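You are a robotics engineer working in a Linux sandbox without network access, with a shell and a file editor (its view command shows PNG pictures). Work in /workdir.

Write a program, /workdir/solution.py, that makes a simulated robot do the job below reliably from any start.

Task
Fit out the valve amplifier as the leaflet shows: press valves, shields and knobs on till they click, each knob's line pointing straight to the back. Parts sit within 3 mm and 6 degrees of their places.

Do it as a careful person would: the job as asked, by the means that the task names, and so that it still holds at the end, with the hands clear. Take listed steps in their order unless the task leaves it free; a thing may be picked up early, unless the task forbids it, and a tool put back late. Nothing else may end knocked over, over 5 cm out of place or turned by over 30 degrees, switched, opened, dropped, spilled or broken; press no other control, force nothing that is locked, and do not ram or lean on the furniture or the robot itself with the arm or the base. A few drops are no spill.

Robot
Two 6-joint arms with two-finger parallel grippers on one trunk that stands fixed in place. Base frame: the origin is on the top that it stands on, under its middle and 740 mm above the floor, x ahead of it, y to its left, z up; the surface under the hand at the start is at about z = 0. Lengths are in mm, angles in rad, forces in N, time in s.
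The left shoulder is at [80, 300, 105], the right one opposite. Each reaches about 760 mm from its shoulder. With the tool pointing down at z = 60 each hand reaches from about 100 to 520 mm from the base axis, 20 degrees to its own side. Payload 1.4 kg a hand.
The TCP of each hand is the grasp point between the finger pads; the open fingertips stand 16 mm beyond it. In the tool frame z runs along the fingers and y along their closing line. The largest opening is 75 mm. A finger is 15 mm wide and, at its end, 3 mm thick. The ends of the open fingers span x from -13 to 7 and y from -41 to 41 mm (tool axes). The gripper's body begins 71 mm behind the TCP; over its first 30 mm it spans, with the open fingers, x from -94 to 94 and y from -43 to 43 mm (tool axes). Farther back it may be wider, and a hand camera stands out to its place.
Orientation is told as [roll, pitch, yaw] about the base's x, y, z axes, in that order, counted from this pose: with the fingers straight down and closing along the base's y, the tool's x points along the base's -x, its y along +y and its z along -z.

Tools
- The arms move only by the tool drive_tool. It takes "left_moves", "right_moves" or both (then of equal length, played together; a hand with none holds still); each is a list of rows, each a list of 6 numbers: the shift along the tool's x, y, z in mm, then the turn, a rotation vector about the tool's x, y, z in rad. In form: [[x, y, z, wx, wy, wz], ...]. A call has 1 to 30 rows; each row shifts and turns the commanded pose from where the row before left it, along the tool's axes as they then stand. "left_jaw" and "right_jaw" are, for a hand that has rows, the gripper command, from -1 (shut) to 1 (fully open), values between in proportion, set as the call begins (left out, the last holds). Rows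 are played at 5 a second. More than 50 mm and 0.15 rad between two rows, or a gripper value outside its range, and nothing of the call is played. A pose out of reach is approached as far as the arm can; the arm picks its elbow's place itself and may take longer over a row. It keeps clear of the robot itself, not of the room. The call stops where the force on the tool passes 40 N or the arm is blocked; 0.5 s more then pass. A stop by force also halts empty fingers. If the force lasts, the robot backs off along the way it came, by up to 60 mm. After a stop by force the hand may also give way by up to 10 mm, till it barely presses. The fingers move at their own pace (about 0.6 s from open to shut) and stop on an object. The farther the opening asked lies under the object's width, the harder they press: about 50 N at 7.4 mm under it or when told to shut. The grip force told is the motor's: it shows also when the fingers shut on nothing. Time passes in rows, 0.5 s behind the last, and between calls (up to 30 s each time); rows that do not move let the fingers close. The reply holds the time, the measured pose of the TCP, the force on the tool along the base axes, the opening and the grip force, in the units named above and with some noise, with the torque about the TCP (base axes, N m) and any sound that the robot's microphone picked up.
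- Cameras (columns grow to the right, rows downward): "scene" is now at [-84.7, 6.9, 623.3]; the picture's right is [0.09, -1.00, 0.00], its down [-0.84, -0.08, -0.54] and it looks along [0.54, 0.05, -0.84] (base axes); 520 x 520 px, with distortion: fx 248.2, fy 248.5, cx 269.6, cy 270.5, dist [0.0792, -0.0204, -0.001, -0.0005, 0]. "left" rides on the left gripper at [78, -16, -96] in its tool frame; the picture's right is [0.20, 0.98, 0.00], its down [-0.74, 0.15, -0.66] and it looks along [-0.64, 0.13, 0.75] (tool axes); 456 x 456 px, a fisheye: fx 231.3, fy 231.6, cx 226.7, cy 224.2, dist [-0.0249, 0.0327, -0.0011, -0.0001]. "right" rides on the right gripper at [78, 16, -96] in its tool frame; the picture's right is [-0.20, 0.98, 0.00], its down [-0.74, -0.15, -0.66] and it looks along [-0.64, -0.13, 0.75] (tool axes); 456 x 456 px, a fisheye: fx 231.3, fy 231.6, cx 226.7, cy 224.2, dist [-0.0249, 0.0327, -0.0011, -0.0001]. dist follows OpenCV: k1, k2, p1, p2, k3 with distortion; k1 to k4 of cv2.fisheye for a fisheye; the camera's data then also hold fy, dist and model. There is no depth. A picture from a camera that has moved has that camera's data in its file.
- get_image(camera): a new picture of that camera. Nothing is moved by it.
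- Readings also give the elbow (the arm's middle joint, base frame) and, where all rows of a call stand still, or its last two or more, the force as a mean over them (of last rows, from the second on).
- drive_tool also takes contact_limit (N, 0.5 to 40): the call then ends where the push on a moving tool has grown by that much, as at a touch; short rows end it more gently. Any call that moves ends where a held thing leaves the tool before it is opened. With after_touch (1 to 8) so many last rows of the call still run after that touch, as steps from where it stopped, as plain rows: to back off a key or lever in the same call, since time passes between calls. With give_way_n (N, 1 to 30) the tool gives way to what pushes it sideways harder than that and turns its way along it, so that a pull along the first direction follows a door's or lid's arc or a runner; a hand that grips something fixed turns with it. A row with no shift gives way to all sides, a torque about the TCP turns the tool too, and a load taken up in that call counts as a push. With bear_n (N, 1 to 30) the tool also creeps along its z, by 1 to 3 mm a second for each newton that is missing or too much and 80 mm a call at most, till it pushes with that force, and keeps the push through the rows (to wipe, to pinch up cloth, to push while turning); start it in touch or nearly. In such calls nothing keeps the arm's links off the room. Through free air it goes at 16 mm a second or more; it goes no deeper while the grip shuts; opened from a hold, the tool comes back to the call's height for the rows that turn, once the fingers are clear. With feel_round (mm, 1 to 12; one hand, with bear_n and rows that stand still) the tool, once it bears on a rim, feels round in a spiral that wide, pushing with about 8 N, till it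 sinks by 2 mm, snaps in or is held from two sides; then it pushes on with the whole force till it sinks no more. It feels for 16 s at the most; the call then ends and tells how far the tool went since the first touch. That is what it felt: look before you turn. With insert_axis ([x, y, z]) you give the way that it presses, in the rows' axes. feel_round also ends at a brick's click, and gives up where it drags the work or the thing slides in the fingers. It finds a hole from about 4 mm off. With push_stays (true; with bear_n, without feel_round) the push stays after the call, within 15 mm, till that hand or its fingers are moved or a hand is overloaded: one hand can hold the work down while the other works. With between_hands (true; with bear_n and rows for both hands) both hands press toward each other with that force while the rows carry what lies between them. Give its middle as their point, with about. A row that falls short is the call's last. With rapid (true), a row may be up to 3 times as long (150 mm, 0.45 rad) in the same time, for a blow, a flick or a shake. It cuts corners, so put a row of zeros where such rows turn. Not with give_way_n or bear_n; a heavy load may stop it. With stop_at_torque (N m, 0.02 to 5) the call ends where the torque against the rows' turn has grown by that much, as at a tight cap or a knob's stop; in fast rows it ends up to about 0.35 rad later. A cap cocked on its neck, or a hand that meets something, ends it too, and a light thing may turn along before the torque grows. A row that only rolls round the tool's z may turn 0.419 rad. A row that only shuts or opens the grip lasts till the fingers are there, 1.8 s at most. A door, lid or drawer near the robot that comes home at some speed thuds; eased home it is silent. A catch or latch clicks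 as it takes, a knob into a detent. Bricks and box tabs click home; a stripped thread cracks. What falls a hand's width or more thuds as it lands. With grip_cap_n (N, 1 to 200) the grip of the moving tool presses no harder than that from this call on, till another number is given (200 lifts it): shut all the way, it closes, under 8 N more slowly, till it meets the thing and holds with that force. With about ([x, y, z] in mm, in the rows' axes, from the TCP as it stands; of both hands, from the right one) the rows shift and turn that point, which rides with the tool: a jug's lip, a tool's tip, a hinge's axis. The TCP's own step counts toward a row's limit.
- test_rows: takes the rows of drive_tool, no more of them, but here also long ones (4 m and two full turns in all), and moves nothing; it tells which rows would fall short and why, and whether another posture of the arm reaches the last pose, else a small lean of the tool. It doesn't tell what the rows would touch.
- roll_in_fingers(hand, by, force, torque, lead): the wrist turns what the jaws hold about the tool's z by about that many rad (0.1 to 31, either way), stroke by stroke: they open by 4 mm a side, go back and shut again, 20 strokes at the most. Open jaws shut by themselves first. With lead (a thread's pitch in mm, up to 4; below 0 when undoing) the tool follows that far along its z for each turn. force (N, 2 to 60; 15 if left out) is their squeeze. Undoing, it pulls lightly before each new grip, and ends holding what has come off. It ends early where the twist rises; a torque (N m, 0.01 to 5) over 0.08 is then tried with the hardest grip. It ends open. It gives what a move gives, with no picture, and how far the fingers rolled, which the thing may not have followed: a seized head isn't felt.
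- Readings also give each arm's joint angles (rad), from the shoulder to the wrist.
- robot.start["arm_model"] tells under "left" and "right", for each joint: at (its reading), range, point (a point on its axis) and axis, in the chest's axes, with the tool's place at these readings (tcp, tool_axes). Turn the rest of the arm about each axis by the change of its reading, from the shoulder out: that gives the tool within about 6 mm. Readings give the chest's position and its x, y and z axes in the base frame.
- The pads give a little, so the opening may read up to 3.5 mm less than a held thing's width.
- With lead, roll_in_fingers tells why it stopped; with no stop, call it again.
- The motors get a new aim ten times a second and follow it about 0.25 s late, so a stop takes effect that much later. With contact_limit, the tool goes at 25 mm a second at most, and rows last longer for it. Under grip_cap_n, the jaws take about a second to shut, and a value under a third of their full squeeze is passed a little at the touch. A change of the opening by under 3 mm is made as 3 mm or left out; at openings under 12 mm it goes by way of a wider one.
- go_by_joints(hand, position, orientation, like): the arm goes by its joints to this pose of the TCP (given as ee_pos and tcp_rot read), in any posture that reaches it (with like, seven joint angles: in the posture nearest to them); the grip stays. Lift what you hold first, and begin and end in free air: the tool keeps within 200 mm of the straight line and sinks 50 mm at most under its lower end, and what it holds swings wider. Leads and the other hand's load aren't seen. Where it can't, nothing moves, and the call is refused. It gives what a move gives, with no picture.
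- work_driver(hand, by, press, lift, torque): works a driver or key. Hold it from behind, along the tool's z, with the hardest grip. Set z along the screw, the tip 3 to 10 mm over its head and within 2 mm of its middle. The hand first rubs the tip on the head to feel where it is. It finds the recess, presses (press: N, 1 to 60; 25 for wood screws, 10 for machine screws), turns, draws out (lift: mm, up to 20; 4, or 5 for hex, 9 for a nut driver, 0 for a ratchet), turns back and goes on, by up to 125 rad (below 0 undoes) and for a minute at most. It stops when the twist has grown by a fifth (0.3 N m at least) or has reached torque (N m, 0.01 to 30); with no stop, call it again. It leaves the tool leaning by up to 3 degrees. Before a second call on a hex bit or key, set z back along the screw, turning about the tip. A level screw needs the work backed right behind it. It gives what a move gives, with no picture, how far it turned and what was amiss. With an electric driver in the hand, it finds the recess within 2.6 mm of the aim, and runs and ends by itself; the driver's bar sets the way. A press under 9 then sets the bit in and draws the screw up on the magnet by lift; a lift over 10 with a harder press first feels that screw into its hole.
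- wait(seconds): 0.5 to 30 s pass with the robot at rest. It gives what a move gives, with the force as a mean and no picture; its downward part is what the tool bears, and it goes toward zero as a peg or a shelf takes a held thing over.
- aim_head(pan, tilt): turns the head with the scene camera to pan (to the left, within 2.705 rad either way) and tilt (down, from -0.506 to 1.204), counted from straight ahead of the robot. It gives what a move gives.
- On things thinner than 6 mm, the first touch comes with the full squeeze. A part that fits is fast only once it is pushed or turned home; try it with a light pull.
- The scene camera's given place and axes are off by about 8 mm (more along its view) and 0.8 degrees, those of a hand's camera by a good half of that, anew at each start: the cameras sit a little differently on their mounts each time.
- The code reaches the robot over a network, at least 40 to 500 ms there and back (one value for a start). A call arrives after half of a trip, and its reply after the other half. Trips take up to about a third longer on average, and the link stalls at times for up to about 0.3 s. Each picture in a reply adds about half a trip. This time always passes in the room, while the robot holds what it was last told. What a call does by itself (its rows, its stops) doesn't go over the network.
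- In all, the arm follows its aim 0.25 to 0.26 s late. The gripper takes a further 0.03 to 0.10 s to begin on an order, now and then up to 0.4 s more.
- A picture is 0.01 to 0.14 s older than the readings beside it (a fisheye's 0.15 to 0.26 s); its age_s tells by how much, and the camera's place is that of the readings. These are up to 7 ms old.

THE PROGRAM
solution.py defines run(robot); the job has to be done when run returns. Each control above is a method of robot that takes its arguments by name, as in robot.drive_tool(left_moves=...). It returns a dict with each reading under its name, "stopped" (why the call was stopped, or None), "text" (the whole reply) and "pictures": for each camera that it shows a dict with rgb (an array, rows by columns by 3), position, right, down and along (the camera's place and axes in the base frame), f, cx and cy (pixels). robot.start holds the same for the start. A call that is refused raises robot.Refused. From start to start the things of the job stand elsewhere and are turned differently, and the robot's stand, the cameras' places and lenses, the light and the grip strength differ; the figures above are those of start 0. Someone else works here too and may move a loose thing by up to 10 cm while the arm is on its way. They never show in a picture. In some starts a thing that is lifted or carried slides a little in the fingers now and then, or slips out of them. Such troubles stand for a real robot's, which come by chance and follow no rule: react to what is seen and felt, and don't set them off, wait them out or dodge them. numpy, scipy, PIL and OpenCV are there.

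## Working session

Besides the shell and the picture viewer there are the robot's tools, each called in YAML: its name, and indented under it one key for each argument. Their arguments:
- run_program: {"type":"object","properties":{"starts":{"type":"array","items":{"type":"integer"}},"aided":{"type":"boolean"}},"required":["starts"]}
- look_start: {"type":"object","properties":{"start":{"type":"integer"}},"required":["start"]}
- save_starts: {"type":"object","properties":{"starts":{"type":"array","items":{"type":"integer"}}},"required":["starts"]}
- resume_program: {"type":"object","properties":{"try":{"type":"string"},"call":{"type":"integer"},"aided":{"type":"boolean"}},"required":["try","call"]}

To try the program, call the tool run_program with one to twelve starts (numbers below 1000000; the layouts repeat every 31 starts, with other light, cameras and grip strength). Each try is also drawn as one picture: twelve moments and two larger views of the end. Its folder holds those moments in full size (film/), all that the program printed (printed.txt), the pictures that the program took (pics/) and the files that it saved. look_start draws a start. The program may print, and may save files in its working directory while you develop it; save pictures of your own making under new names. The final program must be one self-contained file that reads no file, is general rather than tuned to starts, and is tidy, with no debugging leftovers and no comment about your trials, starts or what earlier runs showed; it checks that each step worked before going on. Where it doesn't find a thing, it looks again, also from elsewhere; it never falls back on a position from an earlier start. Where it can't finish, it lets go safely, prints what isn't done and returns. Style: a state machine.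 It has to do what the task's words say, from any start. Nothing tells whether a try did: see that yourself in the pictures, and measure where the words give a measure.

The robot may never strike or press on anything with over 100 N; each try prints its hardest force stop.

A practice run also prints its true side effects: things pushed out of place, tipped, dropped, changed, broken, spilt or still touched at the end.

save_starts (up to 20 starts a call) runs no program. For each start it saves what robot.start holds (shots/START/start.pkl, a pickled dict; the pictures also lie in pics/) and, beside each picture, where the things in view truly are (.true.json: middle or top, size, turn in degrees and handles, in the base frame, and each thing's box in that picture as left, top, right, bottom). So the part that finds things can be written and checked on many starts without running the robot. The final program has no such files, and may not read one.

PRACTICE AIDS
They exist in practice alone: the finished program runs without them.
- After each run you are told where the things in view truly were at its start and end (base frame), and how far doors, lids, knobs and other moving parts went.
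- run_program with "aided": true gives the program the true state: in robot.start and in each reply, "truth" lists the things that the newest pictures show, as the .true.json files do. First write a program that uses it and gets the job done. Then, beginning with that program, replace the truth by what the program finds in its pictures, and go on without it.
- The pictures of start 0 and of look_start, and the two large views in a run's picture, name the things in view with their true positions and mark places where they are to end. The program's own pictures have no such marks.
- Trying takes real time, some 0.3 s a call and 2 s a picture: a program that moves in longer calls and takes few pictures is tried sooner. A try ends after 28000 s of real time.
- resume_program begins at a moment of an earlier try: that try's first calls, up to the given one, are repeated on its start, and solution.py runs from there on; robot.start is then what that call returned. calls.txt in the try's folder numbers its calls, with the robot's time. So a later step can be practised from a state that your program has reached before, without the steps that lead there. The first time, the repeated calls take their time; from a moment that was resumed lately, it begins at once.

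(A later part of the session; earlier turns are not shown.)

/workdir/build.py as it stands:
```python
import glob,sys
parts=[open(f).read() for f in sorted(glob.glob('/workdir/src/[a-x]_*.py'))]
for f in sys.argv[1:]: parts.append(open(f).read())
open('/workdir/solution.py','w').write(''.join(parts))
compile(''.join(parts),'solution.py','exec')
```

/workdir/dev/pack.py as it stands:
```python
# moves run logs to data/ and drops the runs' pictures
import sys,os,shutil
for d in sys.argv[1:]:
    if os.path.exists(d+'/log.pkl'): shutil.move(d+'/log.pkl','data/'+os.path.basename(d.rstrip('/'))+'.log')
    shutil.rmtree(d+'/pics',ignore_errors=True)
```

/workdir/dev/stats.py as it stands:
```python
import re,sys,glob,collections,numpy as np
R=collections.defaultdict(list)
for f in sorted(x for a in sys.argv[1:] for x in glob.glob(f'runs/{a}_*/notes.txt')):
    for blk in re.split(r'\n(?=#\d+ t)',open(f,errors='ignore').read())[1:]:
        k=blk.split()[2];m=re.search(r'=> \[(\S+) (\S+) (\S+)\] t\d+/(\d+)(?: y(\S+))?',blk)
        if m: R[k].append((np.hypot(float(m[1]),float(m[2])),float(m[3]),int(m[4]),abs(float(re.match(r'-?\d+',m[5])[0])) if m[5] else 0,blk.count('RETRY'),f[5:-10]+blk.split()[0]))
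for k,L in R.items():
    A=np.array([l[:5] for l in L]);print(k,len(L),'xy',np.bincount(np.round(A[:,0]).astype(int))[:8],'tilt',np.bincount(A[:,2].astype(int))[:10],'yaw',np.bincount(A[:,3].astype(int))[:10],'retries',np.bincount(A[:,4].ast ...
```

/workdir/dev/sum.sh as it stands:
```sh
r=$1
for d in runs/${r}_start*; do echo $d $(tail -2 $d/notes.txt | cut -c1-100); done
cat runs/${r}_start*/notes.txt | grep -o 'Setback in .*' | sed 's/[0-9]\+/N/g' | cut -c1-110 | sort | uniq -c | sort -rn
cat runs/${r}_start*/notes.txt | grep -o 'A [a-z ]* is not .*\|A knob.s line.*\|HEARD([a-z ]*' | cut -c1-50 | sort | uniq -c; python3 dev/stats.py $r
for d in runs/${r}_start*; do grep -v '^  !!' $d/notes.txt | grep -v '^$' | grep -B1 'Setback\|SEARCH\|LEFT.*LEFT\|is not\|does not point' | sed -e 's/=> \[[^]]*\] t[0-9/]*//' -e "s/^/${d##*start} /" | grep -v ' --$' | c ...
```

run_program:
  starts: [229,230,231,232,233,234,235,236,237,238,239,240]
  aided: true

```text
start 229: the program ran to its end; ended at 1938 s after 963 calls; force stops 0; side effects: none; picture: runs/036_start229/film.png
truly, at the start (base frame, mm): small preamp valve middle [257.0, 407.0, 39.0], turned -90.0 degrees; small preamp valve middle [257.0, 283.0, 39.0], turned -90.0 degrees; valve shield middle [357.0, -152.0, 23.0], turned 52.0 degrees; valve shield middle [327.0, -245.0, 40.0], turned -90.0 degrees; valve shield middle [327.0, -307.0, 40.0], turned -90.0 degrees; power valve middle [327.0, 345.0, 53.0], turned -90.0 degrees; power valve middle [327.0, 283.0, 53.0], turned -90.0 degrees; rectifier valve middle [327.0, 407.0, 55.0], turned -90.0 degrees; control knob middle [255.0, -176.0, 18.0], turned -90.0 degrees; control knob middle [166.0, -283.0, 9.0], turned 35.0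 degrees; control knob middle [222.0, -272.0, 18.0], turned -170.0 degrees; control knob middle [274.0, -267.0, 18.0], turned 70.0 degrees; red patch plug middle [444.0, -365.0, 7.0], turned -90.0 degrees; valve board middle [285.0, 345.0, 11.0], turned -90.0 degrees; red patch plug middle [444.0, -405.0, 7.0], turned -90.0 degrees; red patch lead middle [329.0, -385.0, 3.0]
truly, at the end (base frame, mm): small preamp valve middle [285.0, -5.0, 84.0], turned -76.0 degrees; small preamp valve middle [285.0, 50.0, 84.0], turned 119.0 degrees; valve shield middle [285.0, -5.0, 87.0], turned 144.0 degrees; valve shield middle [285.0, 50.0, 87.0], turned -84.0 degrees; valve shield middle [285.0, 105.0, 87.0], turned -72.0 degrees; power valve middle [341.0, -5.0, 98.0], turned 142.0 degrees; power valve middle [341.0, 50.0, 98.0], turned 171.0 degrees; rectifier valve middle [341.0, 105.0, 100.0], turned 119.0 degrees; control knob middle [225.0, 15.0, 66.0], turned -93.0 degrees; control knob middle [225.0, -55.0, 66.0], turned -90.0 degrees; control knob middle [225.0, 85.0, 66.0], turned -92.0 degrees; control knob middle [225.0, 155.0, 66.0], turned -89.0 degrees; blue patch lead middle [329.0, -455.0, 3.0]; red patch lead middle [329.0, -385.0, 3.0]; valve board middle [285.0, 345.0, 11.0], turned -90.0 degrees; blue patch plug middle [444.0, -475.0, 7.0], turned -90.0 degrees

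start 230: the program ran to its end; ended at 1727 s after 979 calls; force stops 0; side effects: none; picture: runs/036_start230/film.png
truly, at the start (base frame, mm): small preamp valve middle [251.0, 338.0, 39.0], turned -88.0 degrees; small preamp valve middle [253.0, 276.0, 39.0], turned -88.0 degrees; valve shield middle [327.0, -183.0, 40.0], turned -90.0 degrees; valve shield middle [327.0, -245.0, 40.0], turned -90.0 degrees; valve shield middle [327.0, -307.0, 40.0], turned -90.0 degrees; power valve middle [321.0, 340.0, 53.0], turned -88.0 degrees; power valve middle [323.0, 278.0, 53.0], turned -88.0 degrees; rectifier valve middle [319.0, 402.0, 55.0], turned -88.0 degrees; control knob middle [269.0, -192.0, 18.0], turned 75.0 degrees; control knob middle [173.0, -266.0, 9.0], turned -42.0 degrees; control knob middle [255.0, -268.0, 18.0], turned -90.0 degrees; control knob middle [255.0, -314.0, 18.0], turned -90.0 degrees; red patch plug middle [444.0, -365.0, 7.0], turned -90.0 degrees; red patch plug middle [444.0, -405.0, 7.0], turned -90.0 degrees; red patch lead middle [329.0, -385.0, 3.0]; valve board middle [279.0, 339.0, 11.0], turned -88.0 degrees
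truly, at the end (base frame, mm): valve shield middle [285.0, -5.0, 87.0], turned -82.0 degrees; valve shield middle [285.0, 50.0, 87.0], turned -89.0 degrees; valve shield middle [285.0, 105.0, 87.0], turned -65.0 degrees; power valve middle [341.0, -5.0, 98.0], turned 150.0 degrees; power valve middle [341.0, 50.0, 98.0], turned 168.0 degrees; rectifier valve middle [341.0, 105.0, 100.0], turned 114.0 degrees; control knob middle [225.0, 15.0, 66.0], turned -92.0 degrees; control knob middle [225.0, -55.0, 66.0], turned -91.0 degrees; control knob middle [225.0, 155.0, 66.0], turned -90.0 degrees; control knob middle [225.0, 85.0, 66.0], turned -90.0 degrees; blue patch lead middle [329.0, -455.0, 3.0]; red patch lead middle [329.0, -385.0, 3.0]; valve board middle [280.0, 339.0, 11.0], turned -88.0 degrees; blue patch plug middle [444.0, -475.0, 7.0], turned -90.0 degrees; blue patch plug middle [444.0, -435.0, 7.0], turned -90.0 degrees; red patch plug middle [444.0, -405.0, 7.0], turned -90.0 degrees

start 231: the program ran to its end; ended at 1777 s after 965 calls; force stops 1, the hardest at 40 N; side effects: none; picture: runs/036_start231/film.png
truly, at the start (base frame, mm): small preamp valve middle [257.0, 307.0, 39.0], turned -90.0 degrees; small preamp valve middle [257.0, 245.0, 39.0], turned -90.0 degrees; small preamp valve middle [257.0, 183.0, 39.0], turned -90.0 degrees; valve shield middle [327.0, -283.0, 40.0], turned -90.0 degrees; valve shield middle [321.0, -334.0, 23.0], turned 47.0 degrees; valve shield middle [350.0, -390.0, 23.0], turned -75.0 degrees; power valve middle [327.0, 245.0, 53.0], turned -90.0 degrees; power valve middle [327.0, 183.0, 53.0], turned -90.0 degrees; rectifier valve middle [327.0, 307.0, 55.0],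 turned -90.0 degrees; control knob middle [255.0, -276.0, 18.0], turned -90.0 degrees; control knob middle [255.0, -322.0, 18.0], turned -90.0 degrees; control knob middle [254.0, -393.0, 18.0], turned -19.0 degrees; control knob middle [172.0, -380.0, 9.0], turned 166.0 degrees; valve board middle [285.0, 245.0, 11.0], turned -90.0 degrees; knob board middle [285.0, -345.0, 5.0], turned -90.0 degrees; red patch plug middle [444.0, -465.0, 7.0], turned -90.0 degrees
truly, at the end (base frame, mm): valve shield middle [285.0, 5.0, 87.0], turned -145.0 degrees; valve shield middle [285.0, -105.0, 87.0], turned -68.0 degrees; valve shield middle [285.0, -50.0, 87.0], turned 178.0 degrees; power valve middle [341.0, -105.0, 98.0], turned -64.0 degrees; power valve middle [341.0, -50.0, 98.0], turned 178.0 degrees; rectifier valve middle [341.0, 6.0, 100.0], turned 137.0 degrees; control knob middle [225.0, 55.0, 66.0], turned -90.0 degrees; control knob middle [225.0, -15.0, 66.0], turned -90.0 degrees; control knob middle [225.0, -85.0, 66.0], turned -89.0 degrees; control knob middle [225.0, -155.0, 66.0], turned -90.0 degrees; red patch lead middle [329.0, -485.0, 3.0]; blue patch lead middle [329.0, -555.0, 3.0]; knob board middle [286.0, -345.0, 5.0], turned -90.0 degrees; red patch plug middle [444.0, -505.0, 7.0], turned -90.0 degrees; red patch plug middle [444.0, -465.0, 7.0], turned -90.0 degrees; blue patch plug middle [444.0, -535.0, 7.0], turned -90.0 degrees

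start 232: the program ran to its end; ended at 2276 s after 1093 calls; force stops 0; side effects: none; picture: runs/036_start232/film.png
truly, at the start (base frame, mm): small preamp valve middle [257.0, 357.0, 39.0], turned -90.0 degrees; small preamp valve middle [257.0, 295.0, 39.0], turned -90.0 degrees; valve shield middle [412.0, -364.0, 14.0], turned -2.0 degrees; valve shield middle [354.0, -292.0, 23.0], turned -44.0 degrees; valve shield middle [327.0, -357.0, 40.0], turned -90.0 degrees; power valve middle [327.0, 295.0, 53.0], turned -90.0 degrees; power valve middle [327.0, 233.0, 53.0], turned -90.0 degrees; rectifier valve middle [327.0, 357.0, 55.0], turned -90.0 degrees; control knob middle [255.0, -226.0, 18.0], turned -90.0 degrees; control knob middle [255.0, -272.0, 18.0], turned -90.0 degrees; control knob middle [197.0, -365.0, 15.0], turned -146.0 degrees; control knob middle [303.0, -289.0, 18.0], turned 118.0 degrees; valve board middle [285.0, 295.0, 11.0], turned -90.0 degrees; knob board middle [285.0, -295.0, 5.0], turned -90.0 degrees; red patch plug middle [444.0, -415.0, 7.0], turned -90.0 degrees; red patch lead middle [329.0, -435.0, 3.0]
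truly, at the end (base frame, mm): valve shield middle [285.0, 0.0, 87.0], turned 25.0 degrees; valve shield middle [285.0, -55.0, 87.0], turned 180.0 degrees; valve shield middle [285.0, 55.0, 87.0], turned -70.0 degrees; power valve middle [341.0, -55.0, 98.0], turned 161.0 degrees; power valve middle [341.0, 1.0, 98.0], turned 179.0 degrees; rectifier valve middle [341.0, 55.0, 100.0], turned 120.0 degrees; control knob middle [225.0, 105.0, 66.0], turned -91.0 degrees; control knob middle [225.0, 35.0, 66.0], turned -90.0 degrees; control knob middle [225.0, -105.0, 66.0], turned -88.0 degrees; control knob middle [225.0, -35.0, 66.0], turned -91.0 degrees; blue patch lead middle [329.0, -505.0, 3.0]; red patch lead middle [329.0, -435.0, 3.0]; valve board middle [285.0, 295.0, 11.0], turned -90.0 degrees; blue patch plug middle [444.0, -525.0, 7.0], turned -90.0 degrees; blue patch plug middle [444.0, -485.0, 7.0], turned -90.0 degrees; red patch plug middle [444.0, -455.0, 7.0], turned -90.0 degrees

start 233: the program ran to its end; ended at 2080 s after 1115 calls; force stops 0; side effects: none; picture: runs/036_start233/film.png
truly, at the start (base frame, mm): small preamp valve middle [259.0, 350.0, 39.0], turned -91.0 degrees; small preamp valve middle [258.0, 288.0, 39.0], turned -91.0 degrees; small preamp valve middle [257.0, 226.0, 39.0], turned -91.0 degrees; valve shield middle [375.0, -194.0, 18.0], turned 63.0 degrees; valve shield middle [355.0, -334.0, 23.0], turned 68.0 degrees; valve shield middle [329.0, -385.0, 23.0], turned 177.0 degrees; power valve middle [328.0, 287.0, 53.0], turned -91.0 degrees; power valve middle [327.0, 225.0, 53.0], turned -91.0 degrees; rectifier valve middle [329.0, 349.0, 55.0], turned -91.0 degrees;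 control knob middle [255.0, -226.0, 18.0], turned -90.0 degrees; control knob middle [312.0, -236.0, 18.0], turned 60.0 degrees; control knob middle [217.0, -346.0, 18.0], turned -128.0 degrees; control knob middle [278.0, -362.0, 18.0], turned 90.0 degrees; valve board middle [286.0, 288.0, 11.0], turned -91.0 degrees; knob board middle [285.0, -295.0, 5.0], turned -90.0 degrees; red patch plug middle [444.0, -415.0, 7.0], turned -90.0 degrees
truly, at the end (base frame, mm): small preamp valve middle [285.0, 55.0, 84.0], turned 119.0 degrees; valve shield middle [285.0, -55.0, 87.0], turned 125.0 degrees; valve shield middle [285.0, 55.0, 87.0], turned 154.0 degrees; valve shield middle [285.0, 0.0, 87.0], turned -123.0 degrees; power valve middle [341.0, 0.0, 98.0], turned -178.0 degrees; power valve middle [341.0, -55.0, 98.0], turned 127.0 degrees; rectifier valve middle [341.0, 55.0, 100.0], turned -176.0 degrees; control knob middle [225.0, -35.0, 66.0], turned -91.0 degrees; control knob middle [225.0, 105.0, 66.0], turned -90.0 degrees; control knob middle [225.0, -105.0, 66.0], turned -91.0 degrees; control knob middle [225.0, 35.0, 66.0], turned -90.0 degrees; blue patch lead middle [329.0, -505.0, 3.0]; red patch lead middle [329.0, -435.0, 3.0]; blue patch plug middle [444.0, -485.0, 7.0], turned -90.0 degrees; blue patch plug middle [444.0, -525.0, 7.0], turned -90.0 degrees; knob board middle [285.0, -295.0, 5.0], turned -90.0 degrees

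start 234: the program ran to its end; ended at 2035 s after 1107 calls; force stops 1, the hardest at 40 N; side effects: none; picture: runs/036_start234/film.png
truly, at the start (base frame, mm): small preamp valve middle [163.0, 331.0, 10.0], turned 14.0 degrees; small preamp valve middle [156.0, 221.0, 10.0], turned 48.0 degrees; small preamp valve middle [251.0, 186.0, 39.0], turned -92.0 degrees; valve shield middle [312.0, -263.0, 23.0], turned 13.0 degrees; valve shield middle [327.0, -345.0, 40.0], turned -90.0 degrees; valve shield middle [246.0, -268.0, 23.0], turned -44.0 degrees; power valve middle [323.0, 245.0, 53.0], turned -92.0 degrees; power valve middle [321.0, 183.0, 53.0], turned -92.0 degrees; rectifier valve middle [325.0, 307.0, 55.0], turned -92.0 degrees; control knob middle [262.0, -322.0, 18.0], turned 166.0 degrees; control knob middle [255.0, -368.0, 18.0], turned -90.0 degrees; control knob middle [255.0, -414.0, 18.0], turned -90.0 degrees; valve board middle [281.0, 247.0, 11.0], turned -92.0 degrees; knob board middle [285.0, -345.0, 5.0], turned -90.0 degrees; red patch plug middle [444.0, -465.0, 7.0], turned -90.0 degrees; red patch lead middle [329.0, -485.0, 3.0]
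truly, at the end (base frame, mm): valve shield middle [285.0, -50.0, 87.0], turned 165.0 degrees; valve shield middle [285.0, 5.0, 87.0], turned -96.0 degrees; valve shield middle [285.0, -105.0, 87.0], turned -144.0 degrees; power valve middle [341.0, -50.0, 98.0], turned 179.0 degrees; power valve middle [341.0, -106.0, 98.0], turned -51.0 degrees; rectifier valve middle [341.0, 5.0, 100.0], turned 175.0 degrees; control knob middle [225.0, -85.0, 66.0], turned -90.0 degrees; control knob middle [225.0, -155.0, 66.0], turned -90.0 degrees; control knob middle [225.0, 55.0, 66.0], turned -90.0 degrees; control knob middle [225.0, -15.0, 66.0], turned -89.0 degrees; red patch lead middle [329.0, -485.0, 3.0]; blue patch lead middle [329.0, -555.0, 3.0]; knob board middle [285.0, -345.0, 5.0], turned -90.0 degrees; red patch plug middle [444.0, -505.0, 7.0], turned -90.0 degrees; red patch plug middle [444.0, -465.0, 7.0], turned -90.0 degrees; blue patch plug middle [444.0, -535.0, 7.0], turned -90.0 degrees

start 235: the program ran to its end; ended at 2126 s after 1040 calls; force stops 0; side effects: none; picture: runs/036_start235/film.png
truly, at the start (base frame, mm): small preamp valve middle [257.0, 307.0, 39.0], turned -90.0 degrees; small preamp valve middle [257.0, 245.0, 39.0], turned -90.0 degrees; small preamp valve middle [257.0, 183.0, 39.0], turned -90.0 degrees; valve shield middle [391.0, -239.0, 14.0], turned -100.0 degrees; valve shield middle [327.0, -345.0, 40.0], turned -90.0 degrees; valve shield middle [336.0, -385.0, 23.0], turned 126.0 degrees; power valve middle [327.0, 245.0, 53.0], turned -90.0 degrees; power valve middle [327.0, 183.0, 53.0], turned -90.0 degrees; rectifier valve middle [327.0, 307.0, 55.0], turned -90.0 degrees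; control knob middle [319.0, -290.0, 18.0], turned -58.0 degrees; control knob middle [255.0, -368.0, 18.0], turned -90.0 degrees; control knob middle [255.0, -414.0, 18.0], turned -90.0 degrees; valve board middle [285.0, 245.0, 11.0], turned -90.0 degrees; knob board middle [285.0, -345.0, 5.0], turned -90.0 degrees; red patch plug middle [444.0, -465.0, 7.0], turned -90.0 degrees; red patch lead middle [329.0, -485.0, 3.0]
truly, at the end (base frame, mm): valve shield middle [285.0, -105.0, 87.0], turned 75.0 degrees; valve shield middle [285.0, 5.0, 87.0], turned -97.0 degrees; valve shield middle [285.0, -50.0, 87.0], turned 162.0 degrees; power valve middle [341.0, -105.0, 98.0], turned 147.0 degrees; power valve middle [341.0, -50.0, 98.0], turned -152.0 degrees; rectifier valve middle [341.0, 5.0, 100.0], turned 138.0 degrees; control knob middle [225.0, -155.0, 66.0], turned -91.0 degrees; control knob middle [225.0, 55.0, 66.0], turned -90.0 degrees; control knob middle [225.0, -15.0, 66.0], turned -90.0 degrees; control knob middle [225.0, -85.0, 66.0], turned -91.0 degrees; red patch lead middle [329.0, -485.0, 3.0]; blue patch lead middle [329.0, -555.0, 3.0]; knob board middle [285.0, -345.0, 5.0], turned -90.0 degrees; red patch plug middle [444.0, -505.0, 7.0], turned -90.0 degrees; blue patch plug middle [444.0, -535.0, 7.0], turned -90.0 degrees; red patch plug middle [444.0, -465.0, 7.0], turned -90.0 degrees

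start 236: the program ran to its end; ended at 2182 s after 1004 calls; force stops 0; side effects: none; picture: runs/036_start236/film.png
truly, at the start (base frame, mm): small preamp valve middle [257.0, 307.0, 39.0], turned -90.0 degrees; small preamp valve middle [257.0, 245.0, 39.0], turned -90.0 degrees; small preamp valve middle [257.0, 183.0, 39.0], turned -90.0 degrees; valve shield middle [227.0, -455.0, 14.0], turned -87.0 degrees; valve shield middle [327.0, -345.0, 40.0], turned -90.0 degrees; valve shield middle [358.0, -431.0, 23.0], turned 21.0 degrees; power valve middle [327.0, 245.0, 53.0], turned -90.0 degrees; power valve middle [327.0, 183.0, 53.0], turned -90.0 degrees; rectifier valve middle [327.0, 307.0, 55.0], turned -90.0 degrees; control knob middle [255.0, -276.0, 18.0], turned -90.0 degrees; control knob middle [255.0, -322.0, 18.0], turned -90.0 degrees; control knob middle [271.0, -395.0, 18.0], turned 23.0 degrees; valve board middle [285.0, 245.0, 11.0], turned -90.0 degrees; knob board middle [285.0, -345.0, 5.0], turned -90.0 degrees; red patch plug middle [444.0, -465.0, 7.0], turned -90.0 degrees; red patch lead middle [329.0, -485.0, 3.0]
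truly, at the end (base frame, mm): valve shield middle [285.0, -105.0, 87.0], turned -164.0 degrees; valve shield middle [285.0, 5.0, 87.0], turned -103.0 degrees; valve shield middle [285.0, -50.0, 87.0], turned 162.0 degrees; power valve middle [341.0, -49.0, 98.0], turned 167.0 degrees; power valve middle [341.0, -105.0, 98.0], turned -148.0 degrees; rectifier valve middle [341.0, 5.0, 100.0], turned 139.0 degrees; control knob middle [225.0, -85.0, 66.0], turned -91.0 degrees; control knob middle [225.0, -15.0, 66.0], turned -91.0 degrees; control knob middle [225.0, -155.0, 66.0], turned -89.0 degrees; control knob middle [225.0, 55.0, 66.0], turned -91.0 degrees; red patch lead middle [329.0, -485.0, 3.0]; blue patch lead middle [329.0, -555.0, 3.0]; knob board middle [285.0, -345.0, 5.0], turned -90.0 degrees; red patch plug middle [444.0, -505.0, 7.0], turned -90.0 degrees; blue patch plug middle [444.0, -535.0, 7.0], turned -90.0 degrees; red patch plug middle [444.0, -465.0, 7.0], turned -90.0 degrees

start 237: the program ran to its end; ended at 1908 s after 1045 calls; force stops 0; side effects: none; picture: runs/036_start237/film.png
truly, at the start (base frame, mm): small preamp valve middle [222.0, 398.0, 19.0], turned 4.0 degrees; small preamp valve middle [256.0, 345.0, 39.0], turned -94.0 degrees; small preamp valve middle [252.0, 284.0, 39.0], turned -94.0 degrees; valve shield middle [313.0, -169.0, 23.0], turned 154.0 degrees; valve shield middle [327.0, -245.0, 40.0], turned -90.0 degrees; valve shield middle [334.0, -290.0, 23.0], turned 147.0 degrees; power valve middle [326.0, 341.0, 53.0], turned -94.0 degrees; power valve middle [322.0, 279.0, 53.0], turned -94.0 degrees; rectifier valve middle [330.0, 403.0, 55.0], turned -94.0 degrees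; control knob middle [255.0, -176.0, 18.0], turned -90.0 degrees; control knob middle [178.0, -312.0, 9.0], turned 168.0 degrees; control knob middle [276.0, -233.0, 18.0], turned -63.0 degrees; control knob middle [268.0, -317.0, 18.0], turned -23.0 degrees; red patch plug middle [444.0, -365.0, 7.0], turned -90.0 degrees; valve board middle [284.0, 344.0, 11.0], turned -94.0 degrees; red patch plug middle [444.0, -405.0, 7.0], turned -90.0 degrees
truly, at the end (base frame, mm): valve shield middle [285.0, -5.0, 87.0], turned -155.0 degrees; valve shield middle [285.0, 105.0, 87.0], turned -144.0 degrees; valve shield middle [285.0, 50.0, 87.0], turned -162.0 degrees; power valve middle [341.0, 50.0, 98.0], turned 167.0 degrees; power valve middle [341.0, -5.0, 98.0], turned 110.0 degrees; rectifier valve middle [341.0, 105.0, 100.0], turned 131.0 degrees; control knob middle [225.0, -55.0, 66.0], turned -91.0 degrees; control knob middle [225.0, 15.0, 66.0], turned -89.0 degrees; control knob middle [225.0, 85.0, 66.0], turned -90.0 degrees; control knob middle [225.0, 155.0, 66.0], turned -91.0 degrees; blue patch lead middle [329.0, -455.0, 3.0]; red patch lead middle [329.0, -385.0, 3.0]; valve board middle [284.0, 344.0, 11.0], turned -93.0 degrees; blue patch plug middle [444.0, -475.0, 7.0], turned -90.0 degrees; blue patch plug middle [444.0, -435.0, 7.0], turned -90.0 degrees; red patch plug middle [444.0, -405.0, 7.0], turned -90.0 degrees

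start 238: the program ran to its end; ended at 2049 s after 958 calls; force stops 0; side effects: none; picture: runs/036_start238/film.png
truly, at the start (base frame, mm): small preamp valve middle [257.0, 407.0, 39.0], turned -90.0 degrees; small preamp valve middle [257.0, 345.0, 39.0], turned -90.0 degrees; small preamp valve middle [257.0, 283.0, 39.0], turned -90.0 degrees; valve shield middle [345.0, -165.0, 23.0], turned 77.0 degrees; valve shield middle [360.0, -230.0, 23.0], turned 45.0 degrees; valve shield middle [348.0, -308.0, 23.0], turned -29.0 degrees; power valve middle [327.0, 345.0, 53.0], turned -90.0 degrees; power valve middle [327.0, 283.0, 53.0], turned -90.0 degrees; rectifier valve middle [327.0, 407.0, 55.0], turned -90.0 degrees; control knob middle [255.0, -176.0, 18.0], turned -90.0 degrees; control knob middle [307.0, -254.0, 18.0], turned 18.0 degrees; control knob middle [178.0, -286.0, 9.0], turned -24.0 degrees; control knob middle [237.0, -323.0, 18.0], turned 64.0 degrees; red patch plug middle [444.0, -365.0, 7.0], turned -90.0 degrees; valve board middle [285.0, 345.0, 11.0], turned -90.0 degrees; red patch plug middle [444.0, -405.0, 7.0], turned -90.0 degrees
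truly, at the end (base frame, mm): valve shield middle [285.0, 50.0, 87.0], turned -170.0 degrees; valve shield middle [285.0, -5.0, 87.0], turned -86.0 degrees; valve shield middle [285.0, 105.0, 87.0], turned -136.0 degrees; power valve middle [341.0, 50.0, 98.0], turned 169.0 degrees; power valve middle [341.0, -5.0, 98.0], turned 114.0 degrees; rectifier valve middle [341.0, 105.0, 100.0], turned 126.0 degrees; control knob middle [225.0, 15.0, 66.0], turned -89.0 degrees; control knob middle [225.0, 85.0, 66.0], turned -89.0 degrees; control knob middle [225.0, -55.0, 66.0], turned -90.0 degrees; control knob middle [225.0, 155.0, 66.0], turned -90.0 degrees; blue patch lead middle [329.0, -455.0, 3.0]; red patch lead middle [329.0, -385.0, 3.0]; valve board middle [285.0, 345.0, 11.0], turned -90.0 degrees; blue patch plug middle [444.0, -475.0, 7.0], turned -90.0 degrees; blue patch plug middle [444.0, -435.0, 7.0], turned -90.0 degrees; red patch plug middle [444.0, -405.0, 7.0], turned -90.0 degrees

start 239: the program ran to its end; ended at 1658 s after 889 calls; force stops 0; side effects: none; picture: runs/036_start239/film.png
truly, at the start (base frame, mm): small preamp valve middle [261.0, 403.0, 39.0], turned -93.0 degrees; small preamp valve middle [258.0, 341.0, 39.0], turned -93.0 degrees; small preamp valve middle [255.0, 279.0, 39.0], turned -93.0 degrees; valve shield middle [327.0, -183.0, 40.0], turned -90.0 degrees; valve shield middle [327.0, -245.0, 40.0], turned -90.0 degrees; valve shield middle [327.0, -307.0, 40.0], turned -90.0 degrees; power valve middle [328.0, 338.0, 53.0], turned -93.0 degrees; power valve middle [325.0, 276.0, 53.0], turned -93.0 degrees; rectifier valve middle [331.0, 400.0, 55.0], turned -93.0 degrees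; control knob middle [255.0, -176.0, 18.0], turned -90.0 degrees; control knob middle [255.0, -222.0, 18.0], turned -90.0 degrees; control knob middle [195.0, -273.0, 14.0], turned -31.0 degrees; control knob middle [255.0, -314.0, 18.0], turned -90.0 degrees; red patch plug middle [444.0, -365.0, 7.0], turned -90.0 degrees; valve board middle [286.0, 340.0, 11.0], turned -93.0 degrees; red patch plug middle [444.0, -405.0, 7.0], turned -90.0 degrees
truly, at the end (base frame, mm): valve shield middle [285.0, -5.0, 87.0], turned -83.0 degrees; valve shield middle [285.0, 105.0, 87.0], turned -72.0 degrees; valve shield middle [285.0, 50.0, 87.0], turned -81.0 degrees; power valve middle [341.0, 50.0, 98.0], turned 169.0 degrees; power valve middle [341.0, -5.0, 98.0], turned -88.0 degrees; rectifier valve middle [341.0, 105.0, 100.0], turned 121.0 degrees; control knob middle [225.0, 155.0, 66.0], turned -89.0 degrees; control knob middle [225.0, 15.0, 66.0], turned -90.0 degrees; control knob middle [225.0, -55.0, 66.0], turned -90.0 degrees; control knob middle [225.0, 85.0, 66.0], turned -90.0 degrees; blue patch lead middle [329.0, -455.0, 3.0]; valve board middle [286.0, 340.0, 11.0], turned -93.0 degrees; red patch lead middle [329.0, -385.0, 3.0]; blue patch plug middle [444.0, -475.0, 7.0], turned -90.0 degrees; blue patch plug middle [444.0, -435.0, 7.0], turned -90.0 degrees; red patch plug middle [444.0, -405.0, 7.0], turned -90.0 degrees

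start 240: the program ran to its end; ended at 2413 s after 1183 calls; force stops 1, the hardest at 40 N; side effects: none; picture: runs/036_start240/film.png
truly, at the start (base frame, mm): small preamp valve middle [257.0, 307.0, 39.0], turned -90.0 degrees; small preamp valve middle [148.0, 200.0, 10.0], turned -137.0 degrees; small preamp valve middle [257.0, 183.0, 39.0], turned -90.0 degrees; valve shield middle [327.0, -301.0, 23.0], turned -67.0 degrees; valve shield middle [203.0, -457.0, 14.0], turned -116.0 degrees; valve shield middle [293.0, -426.0, 23.0], turned 62.0 degrees; power valve middle [327.0, 245.0, 53.0], turned -90.0 degrees; power valve middle [327.0, 183.0, 53.0], turned -90.0 degrees; rectifier valve middle [327.0, 307.0, 55.0], turned -90.0 degrees; control knob middle [255.0, -276.0, 18.0], turned -90.0 degrees; control knob middle [255.0, -322.0, 18.0], turned -90.0 degrees; control knob middle [266.0, -373.0, 18.0], turned 22.0 degrees; control knob middle [211.0, -381.0, 18.0], turned 99.0 degrees; valve board middle [285.0, 245.0, 11.0], turned -90.0 degrees; knob board middle [285.0, -345.0, 5.0], turned -90.0 degrees; red patch plug middle [444.0, -465.0, 7.0], turned -90.0 degrees
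truly, at the end (base frame, mm): valve shield middle [285.0, -50.0, 87.0], turned -145.0 degrees; valve shield middle [285.0, -105.0, 87.0], turned -111.0 degrees; valve shield middle [285.0, 5.0, 87.0], turned 177.0 degrees; power valve middle [341.0, -50.0, 98.0], turned -160.0 degrees; power valve middle [341.0, -105.0, 98.0], turned -45.0 degrees; rectifier valve middle [341.0, 5.0, 100.0], turned 131.0 degrees; control knob middle [225.0, 55.0, 66.0], turned -92.0 degrees; control knob middle [225.0, -85.0, 66.0], turned -92.0 degrees; control knob middle [225.0, -15.0, 66.0], turned -91.0 degrees; control knob middle [225.0, -155.0, 66.0], turned -91.0 degrees; red patch lead middle [329.0, -485.0, 3.0]; blue patch lead middle [329.0, -555.0, 3.0]; knob board middle [287.0, -340.0, 5.0], turned -91.0 degrees; red patch plug middle [444.0, -505.0, 7.0], turned -90.0 degrees; red patch plug middle [444.0, -465.0, 7.0], turned -90.0 degrees; blue patch plug middle [444.0, -535.0, 7.0], turned -90.0 degrees
```

```bash
cd /workdir && python3 build.py && W=420 bash dev/sum.sh 036; grep -h '!!' runs/036_start*/notes.txt | cut -c1-260; python3 dev/pack.py runs/036_start* >/dev/null 2>&1
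```

```text
runs/036_start229 All valves, shields and knobs are fitted. calls 816 pictures 284 minutes 30 cpu 201
runs/036_start230 All valves, shields and knobs are fitted. calls 844 pictures 282 minutes 29 cpu 198
runs/036_start231 All valves, shields and knobs are fitted. calls 818 pictures 281 minutes 30 cpu 216
runs/036_start232 All valves, shields and knobs are fitted. calls 936 pictures 324 minutes 34 cpu 224
runs/036_start233 All valves, shields and knobs are fitted. calls 948 pictures 328 minutes 35 cpu 241
runs/036_start234 All valves, shields and knobs are fitted. calls 946 pictures 317 minutes 33 cpu 221
runs/036_start235 All valves, shields and knobs are fitted. calls 877 pictures 303 minutes 34 cpu 220
runs/036_start236 All valves, shields and knobs are fitted. calls 856 pictures 292 minutes 33 cpu 211
runs/036_start237 All valves, shields and knobs are fitted. calls 897 pictures 292 minutes 31 cpu 205
runs/036_start238 All valves, shields and knobs are fitted. calls 801 pictures 289 minutes 32 cpu 214
runs/036_start239 All valves, shields and knobs are fitted. calls 746 pictures 265 minutes 28 cpu 198
runs/036_start240 All valves, shields and knobs are fitted. calls 1001 pictures 335 minutes 36 cpu 275
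      3 Setback in pick: the right arm does not get that far
      1 Setback in pick: the knob is not where it was
      1 Setback in inspect: there is no clear way for the right arm
      1 A knob's line does not point to the back.
      1 A shield is not where it was.
      1 HEARD(pop lift 
rectif 12 xy [7 5] tilt [5 7] yaw [12] retries [11  1] []
power 24 xy [14  9  1] tilt [ 6 16  2] yaw [24] retries [24] []
preamp 36 xy [29  7] tilt [13 17  5  1] yaw [36] retries [33  3] []
shield 36 xy [36] tilt [36] yaw [36] retries [33  3] []
knob 49 xy [49] tilt [49] yaw [20 22  5  1  1] retries [42  6  1] []
232 #165 t1169 shield [42, -359, 40] [0.2 -1.6 0.0] t0/0 r8@23 seat | al [0.9 -0.4 0.5] t2/1 f(0.7,1.6,6.8) rub5:0.5 SNAP 19 
232 #182 t1301 shield [128, -365, 14] [1.2 -1.3 0.0] t90/90 r16@-45 rest0 toRest PUT [2.0 -0.3 2.0] t1/0A shield is not where it was.
232 #191 t1368 shield [69, -293, 23] [-76.0 -45.5 9.0] t90/90
232 SEARCH t=1380 #193 lacking [0, 0, 0, 0, 0]
233 #262 t1697 knob [-30, -227, 18] [0.3 -0.6 0.0] t0/0 y0 r7@15 seat | al [1.2 -0.4 -0.2] t2/2 y1 RETRY | al [0.4 -0.8 0.5] t2/6 y2 RETRY | al [-1.5 0.5 1.0] t2/5 y4 SNAP 26  y4
233 #290 t1852 knob [-68, -347, 18] [-0.5 -0.5 0.0] t0/0 y1 r6@7 seat | al [-0.1 0.6 -0.6] t1/1 y1 SNAP 19  y1A knob's line does not point to the back.
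234 #287 t1832 knob [-154, -321, 9] [-0.3 -1.9 0.0] t0/0 y-1 r18@-7 seat
234 Setback in pick: the right arm does not get that far
239 #216 t1363 knob [-31, -273, 18] [-0.9 -0.6 0.0] t0/0 y0 r7@7 seat | al [-0.1 0.4 0.9] t0/1 y0 SNAP 15  y0
239 #235 t1454 knob [-90, -323, 16] [-0.1 0.5 1.7] t26/28 y5 r11@-7 rest0Setback in pick: the knob is not where it was
240 #138 t963 preamp [-138, 251, 11] [-1.1 1.5 0.5] t90/91 r28@112 rest90
240 Setback in pick: the right arm does not get that far
240 #142 t1027 preamp [-138, 251, 10] [-1.2 0.9 0.5] t90/91 r25@105 rest90
240 Setback in pick: the right arm does not get that far
240 Setback in inspect: there is no clear way for the right arm
  !! press t=555.3 #81 left q [-0.96, 0.62, -0.48, 0.95, -0.07, 0.2] F [0.3, 0.1, 1.4] f 23 | heard: snap / stopped in row 3 (left hand): the force on the tool passed its limit at 40 N (the readings are from after the stop); 
  !! press t=1649.7 #235 right q [0.97, -0.42, 1.1, -0.18, -0.41, 0.23] F [-1.1, -0.9, 2.3] f 13 | stopped in row 5 (right hand): the arm was blocked; 
  !! press t=649.3 #95 left q [-0.93, 0.59, -0.47, 1.13, -0.16, 0.6] F [1.3, -1.8, 2.8] f 23 | heard: snap / stopped in row 4 (left hand): the force on the tool passed its limit at 40 N (the readings are from after the stop); 
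  !! pick t=1839.0 #288 right q [-0.37, -0.46, 0.89, 1.24, -0.08, -0.64] F [0.5, 1.9, 2.6] f 19 | right hand out of reach, approached as far as the arm can: row 3 (row 3: the arm would meet the robot's body; short by 4.0 mm and 0.0 rad)
  !! press t=1581.0 #225 right q [0.83, -0.61, 1.03, 0.2, -0.24, 0.22] F [0.2, 1.8, 12.6] f 14 | right hand out of reach, approached as far as the arm can: row 1 (row 1: the arm would meet the robot's body; short by 5.0 mm and 0.017 rad)
  !! press t=633.6 #85 left q [-0.96, 0.71, -0.65, 1.11, -0.09, 0.24] F [1.6, -1.4, 2.5] f 23 | heard: snap / stopped in row 4 (left hand): the force on the tool passed its limit at 40 N (the readings are from after the stop); 
  !! pick t=990.8 #139 right q [1.37, 0.79, -0.48, 0.93, 0.34, -0.9] F [0.5, 0.6, 2.2] f 21 | right hand out of reach, approached as far as the arm can: row 7 (row 7: the arm would meet the robot's body; short by 7.0 mm and 0.0 rad)
  !! pick t=1056.3 #143 right q [1.39, 0.88, -0.68, 1.11, 0.23, -0.88] F [0.7, 0.5, 2.4] f 21 | right hand out of reach, approached as far as the arm can: row 8 (row 8: the arm would meet the robot's body; short by 4.0 mm and 0.0 rad)
  !! press t=1841.1 #251 right q [0.94, -0.67, 1.04, 0.2, -0.31, 0.3] F [-3.2, -0.6, 18.0] f 14 | right hand out of reach, approached as far as the arm can: row 2 (row 2: the arm would meet the robot's body; short by 7.0 mm and 0.017 rad)
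```

```bash
cd /workdir && cat src/f_sight.py; head -c 700 src/w_weights.py; echo; tail -c 400 src/w_weights.py; ls src
```

```text
# ---------------------------------------------------------------- seeing parts
# A small convolutional network looks at cuts of a picture, scaled to PIXEL mm. It answers to parts that stand about
# upright in the cut: each cell of 4 by 4 pixels tells which kind of part it lies on, where that part's foot and top
# are, and how unsure it is of these four numbers.

PIXEL = 0.8
DILATIONS = ((1, 1), (2, 2), (4, 1), (1, 2), (2, 1), (1, 1))
BLOCK = [(432, 48), (48, 48)]
LAYERS = [(108, 24), (96, 48), *BLOCK, (192, 48), *BLOCK * 7, (48, 14)]


def neighbours(x, step=(1, 1)):
    (height, width, _), (down, across) = x.shape, step
    x = np.pad(x, ((down, down), (across, across), (0, 0)))
    return np.concatenate([x[i * down:, j * across:][:height, :width] for i in range(3) for j in range(3)], -1)


def halved(x):
    return np.concatenate([x[i::2, j::2] for i in (0, 1) for j in (0, 1)], -1)


def network(x, weights):
    layers = iter(weights)

    def dense(x):
        matrix = next(layers)
        return (x.reshape(-1, x.shape[-1]) @ matrix[1:] + matrix[0]).reshape(*x.shape[:2], -1)

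    def residual(x, step=(1, 1)):
        return x + dense(np.maximum(dense(neighbours(x, step)), 0))

    fine = residual(dense(halved(np.maximum(dense(neighbours(halved(x))), 0))))
    coarse = dense(halved(np.maximum(fine, 0)))
    for step in DILATIONS:
        coarse = residual(coarse, step)
    return dense(np.maximum(residual(fine + coarse.repeat(2, 0).repeat(2, 1)), 0))


def cell_grid(shape, step, pad=0):
    rows, columns = ((np.arange(-pad, size // step + pad) + 0.5) * step - size / 2 for size in shape)
    return PIXEL * np.stack(np.meshgrid(columns, rows), -1)


Find = namedtuple('Find', 'share kind view rays')


class Cut:
    """What the network makes of a view round a target. Places in a cut are in mm, on a plane through the target."""

    def __init__(self, view, target, up, shape, mirrors=(1,)):
        along = unit(target - view.eye)
        right = unit(np.cross(along, up))
        self.view, self.target, self.axes = view, target, np.column_stack([right, np.cross(along, right), along])
        pixels = view.project(self.points(cell_grid(shape, 8, 1))).astype(np.float32)
        pixels = cv2.resize(pixels, None, fx=8, fy=8)[8:-8, 8:-8]
        image = np.log(cv2.remap(view.rgb, pixels, None, cv2.INTER_LINEAR) + np.float32(10)) - view.level
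        y = np.concatenate([network(image[:, ::m], WEIGHTS)[:, ::m] * np.where(np.isin(range(14), (6, 8)), m, 1)
                            for m in mirrors]).reshape(-1, 14)
        odds = np.exp(y[:, :6] - y[:, :6].max(1, keepdims=True))
        odds = (odds / odds.sum(1, keepdims=True))[:, 1:]
        kept, cells = odds.sum(1) > 0.1, np.tile(cell_grid(shape, 4).reshape(-1, 1, 2), (len(mirrors), 1, 1))
        self.odds = odds[kept] / len(mirrors)
        self.votes = cells[kept] + 8 * PIXEL * y[kept, 6:10].reshape(-1, 2, 2)
        self.variances = np.square(PIXEL * np.exp(y[kept, 10:].clip(-2, 4))).reshape(-1, 2, 2)

    def points(self, places):
        return self.target + places @ self.axes[:, :2].T

    def places(self, points):
        seen = (points - self.view.eye) @ self.axes
        return seen[..., :2] / seen[..., 2:] * norm(self.target - self.view.eye)

    def gather(self, kind, ends):
        """Where the cells that vote for about these ends put them, the variances, and how much of the part shows."""
        for reach in (11, 6, 3):
            miss = (np.square(self.votes - ends) / (reach ** 2 + 4 * self.variances)).sum((1, 2))
            share = self.odds[:, KINDS.index(kind)] * np.exp(-miss / 2)
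            weights = share[:, None, None] / self.variances
            total = weights.sum(0) + 1e-4
            ends = ends + (weights * (self.votes - ends)).sum(0) / total
        radius = 0.85 * kind.radius
        area = radius * (np.pi * radius + 2 * norm(ends[1] - ends[0]) * max(1 - 1.2 * kind.radius / kind.length, 0.5))
        return ends, 12 / total + np.square([0.35, 0.7]), min(share.sum() * (4 * PIXEL) ** 2 / area, 1.0)

    def finds(self):
        """All that looks like a part."""
        for kind, odds in zip(KINDS, self.odds.T):
            votes, sureness = self.votes[odds > 0.4], 1 / self.variances[odds > 0.4].sum((1, 2))
            while len(votes) > 10:
                first = votes[sureness.argmax()]
                ends, _, share = self.gather(kind, first)
                if share > 0.3:
                    yield Find(share, kind, self.view, unit(self.points(ends) - self.view.eye))
                others = np.minimum(*(norm((votes - e).mean(1)) for e in (first, ends))) > kind.radius
                votes, sureness = votes[others], sureness[others]


class Sighting:
    """Where a view shows the ends of a part that is expected about there."""

    def __init__(self, view, part):
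        self.cut = Cut(view, part.centre, part.axis, (144, 80), (1, -1))
        self.ends, variances, self.share = self.cut.gather(part.kind, self.cut.places(part.ends))
        covariance = np.diag(variances.ravel() / min(2 * self.share + 1e-3, 1) ** 2) + view.doubt ** 2 * np.tile(np.eye(2), (2, 2))
        self.whiten = np.linalg.inv(np.linalg.cholesky(covariance))

    def misfit(self, ends):
        return self.whiten @ (self.cut.places(ends) - self.ends).ravel()


def shows(view, point, farthest=380):
    return 50 < norm(point - view.eye) < farthest and view.inside(view.project(point), 8)


def best_fit(misfit, x):
    return least_squares(lambda x: np.concatenate([x, *misfit(x)]), x, loss='soft_l1', f_scale=2, ftol=1e-3).x


def refined(part, views, spread, rounds=3):
    """The part as the views show it, free to turn and shift by about spread; and each view's support."""
    frame, x, spread = pose(p=part.centre), np.zeros(6), np.multiply(spread, [DEG] * 3 + [1] * 3)
    local, views, support = part.changed(inv(frame)), [view for view in views if shows(view, part.centre)], np.zeros(0)
    for _ in range(rounds if views else 0):
        sightings, before = [Sighting(view, part) for view in views], part

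        def misfit(x):
            ends = apply(nudged(frame, x * spread), local.ends)
            return [sighting.misfit(ends) for sighting in sightings]

        x = best_fit(misfit, x)
        part = local.changed(nudged(frame, x * spread))
        support = np.array([sighting.share for sighting in sightings]) / (1 + (norm(np.array(misfit(x))) / 6) ** 2)
        if norm(part.ends - before.ends).max() < 1:
            break
    return part, support


def line_angle(view, knob):
    """How far a knob's line is turned from the knob's x, and how much this reading is worth."""
    grey = view.rgb.mean(2, dtype=np.float32)

    def strips(angle, centre, along, across):
        axes = knob.T[:3, :3] @ turn(2, angle)[..., None, None, :, :]
        points = centre + axes[..., 0] * along[:, None, None] + axes[..., 1] * across[:, None]
        return sample(grey, view.project(points), cv2.INTER_CUBIC).clip(0) + 6

    angles, across = np.arange(-180, 180, 5) * DEG, np.arange(-3.5, 3.6, 0.5)
    seen = np.log(strips(angles, knob.ends[1], np.arange(2.5, 8.6, 0.75), across))
    darkness = (np.minimum(seen[..., :-8], seen[..., 8:]) - (seen[..., 3:-5] + 2 * seen[..., 4:-4] + seen[..., 5:-3]) / 4).mean(1)
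    k, j = np.unravel_index(darkness.argmax(), darkness.shape)
    angle, centre = angles[k], knob.ends[1] + knob.spun(angles[k]).T[:3, 1] * across[j + 4]
    along, across = np.arange(0, 11, 0.25), np.linspace(-2.3, 2.3, 21)
    for _ in range(5):
        seen = strips(angle, centre, along, across)
        flanks = seen[:, [0, -1]]
        ink = (1 - seen / np.linspace(*flanks.T, len(across)).T) * np.exp(-np.square(across / 0.9) / 2)
        usual = max(np.median(ink[10:35].sum(1)), 0.1)
        clean = (ink.sum(1) > 0.6 * usual) & (np.abs(np.log(flanks / np.median(flanks[10:35], 0))).max(1) < 0.3)
        weights = np.sqrt(np.convolve(np.convolve(clean, np.ones(5), 'same') > 4, np.ones(3), 'same') + 1e-6)
        slope, shift = np.polyfit(along, (1.5 * ink @ across / usual).clip(-1, 1), 1, w=weights)
        centre, angle = centre + knob.spun(angle).T[:3, 1] * shift, angle + slope
    facing = unit(view.eye - knob.ends[1]) @ knob.axis
    return wrap(angle), facing ** 4 * (facing > 0.35 and darkness.max() > 0.25 and clean.sum() > 14)


def with_line(knob, views):
    """A knob with its x along the line that most of the views show, and how much their readings are worth."""
    angles, worth = np.array([(0.0, 1e-3)] + [line_angle(view, knob) for view in views if shows(view, knob.centre, 260)]).T
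    apart = wrap(angles - angles[:, None])
    weights = worth * (np.abs(apart) < 6 * DEG)
    k = weights.sum(1).argmax()
    return knob.spun(angles[k] + np.average(apart[k], weights=weights[k])), weights[k].sum()


class Hold:
    """How a part sits in the fingers, in the tool's frame: a guess, improved by all that was seen since it last slid.

    The watcher's views also tell how far the hand is from where it is taken to be; aimed is the part with that added."""

    def __init__(self, part):
        self.part = self.aimed = part
        self.loosen(2, 1.3)

    def loosen(self, angle, shift):
        """Takes the present estimate as the guess, good to so many degrees and mm."""
        part, askew = self.part, self.part.kind.length / 40 * DEG
        self.guess = part.placed(part.centre * [1, 0, 1], unit(part.axis * [1, abs(part.axis[1]) > 4 * DEG, 1]))
        self.spread, self.own, self.outside = np.array([askew, angle * DEG, askew, shift, 0.7, shift]), [], {}

    def see(self, own, outside=None, post=0):
        """Takes in a view of the hand's own camera, and one from a post of the watcher; a view end on alone tells nothing."""
        doubt, outside, own = own.doubt, outside and outside.within(own.tool), own.within(own.tool)
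        own.doubt = 0.3
        if not outside and self.part.end_on_from(own.eye):
            return
        for attempt in range(3):
            before, latest = self.part, Sighting(own, self.part)
            if not attempt and latest.share < 0.4 and self.finds_turned(own, latest.share):
                continue
            if self.own and latest.share > 0.3 and norm(self.own[-1].misfit(latest.cut.points(latest.ends))) > 4.5:
                self.loosen(6, 2.5)
            if outside and shows(outside, self.part.centre):
                self.outside[post] = Sighting(outside, self.aimed)
            self.fit(self.own[-2:] + [latest], doubt)
            if norm(self.part.ends - before.ends).max() < 1:
                break
        self.own.append(latest)
        if self.part.kind is KNOB:
            angle, worth = line_angle(own, self.part)
            angle *= (worth > 0) * np.clip(np.square(angle / (10 * DEG)), 0.3 * np.sqrt(worth), 1)
            self.guess, self.part, self.aimed = (part.spun(angle) for part in (self.guess, self.part, self.aimed))

    def finds_turned(self, own, share):
        """Tries the part turned in the fingers, and end for end."""
        ways = [self.part.changed(pose(turn(1, angle * DEG))) for angle in (-50, -25, 25, 50)] + [self.part.flipped()]
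        shares = [Sighting(own, way).share for way in ways]
        if max(shares) > share + 0.3:
            self.part = self.aimed = ways[np.argmax(shares)]
            self.loosen(12, 4)
        return max(shares) > share + 0.3

    def fit(self, own, doubt):
        def misfit(x):
            ends = apply(nudged(np.eye(4), x[:6] * self.spread), self.guess.ends)
            return [sighting.misfit(ends) / np.sqrt(len(own)) for sighting in own] + \
                [sighting.misfit(ends + doubt * x[6:]) for sighting in self.outside.values()]

        x = best_fit(misfit, np.zeros(9))
        self.part = self.guess.changed(nudged(np.eye(4), x[:6] * self.spread))
        self.aimed = self.part.changed(pose(p=doubt * x[6:]))


# ---------------------------------------------------------------- the network's weights

def unpack_weights(scales, text):
    """A matrix for each layer, with the biases in its first row; they are kept as whole multiples of its scale."""
    numbers = np.frombuffer(zlib.decompress(base64.b85decode(text)), np.int8).astype(np.float32)
    pieces = np.split(numbers, np.cumsum([(inputs + 1) * outputs for inputs, outputs in LAYERS]))
    return [scale * piece.reshape(-1, outputs) for scale, piece, (_, outputs) in zip(scales, pieces, LAYERS)]


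WEIGHTS = unpack_weights(
    [0.00693, 0.00425, 0.0102, 0.00574, 0.00324, 0.0107, 0.00753, 0.0107, 0.00741, 0.0105,
     0.00683, 0.012, 0.00955, 0.01
1y*VNd2q41T13*He&VvAElF+d5eAl!BKm_0vfm^H*0D{B6NCW@'
    '~ps~cSpCZ8lgfk+-pdb(oVYVRp2q3&RHw7VpfSa2cwg7-|a(7K&2r)T_Jr4j8hzJk2DI-7tJR%}M$boP-Mce@hkSmyi$VdYK+{0|C02qW?81Zue001+ya1a71coA'
    '?R000Oe0tsh;7!;<>8v-a&*p}AaoB%`w5Nbw-1|}i$rbY&UA|&DIb7ukoH#a9@79);`2(%oS04#_Ir-)z-Ab=17_lBqhP}CsTfP-8CBqKfmI1>N^fP?^utObD?1a'
    'CmZWY+Wm17!&W5bl-$A|N6n2nq!SoZ-Pj5`jPjJR*n#Ah-h%2cT}@4m%P86cMoiu8IJqE|>oYkaJ-_')
a_geometry.py
b_amp.py
c_space.py
d_arm.py
e_parts.py
f_sight.py
f_table.py
g_plan.py
h_job.py
w_weights.py
```

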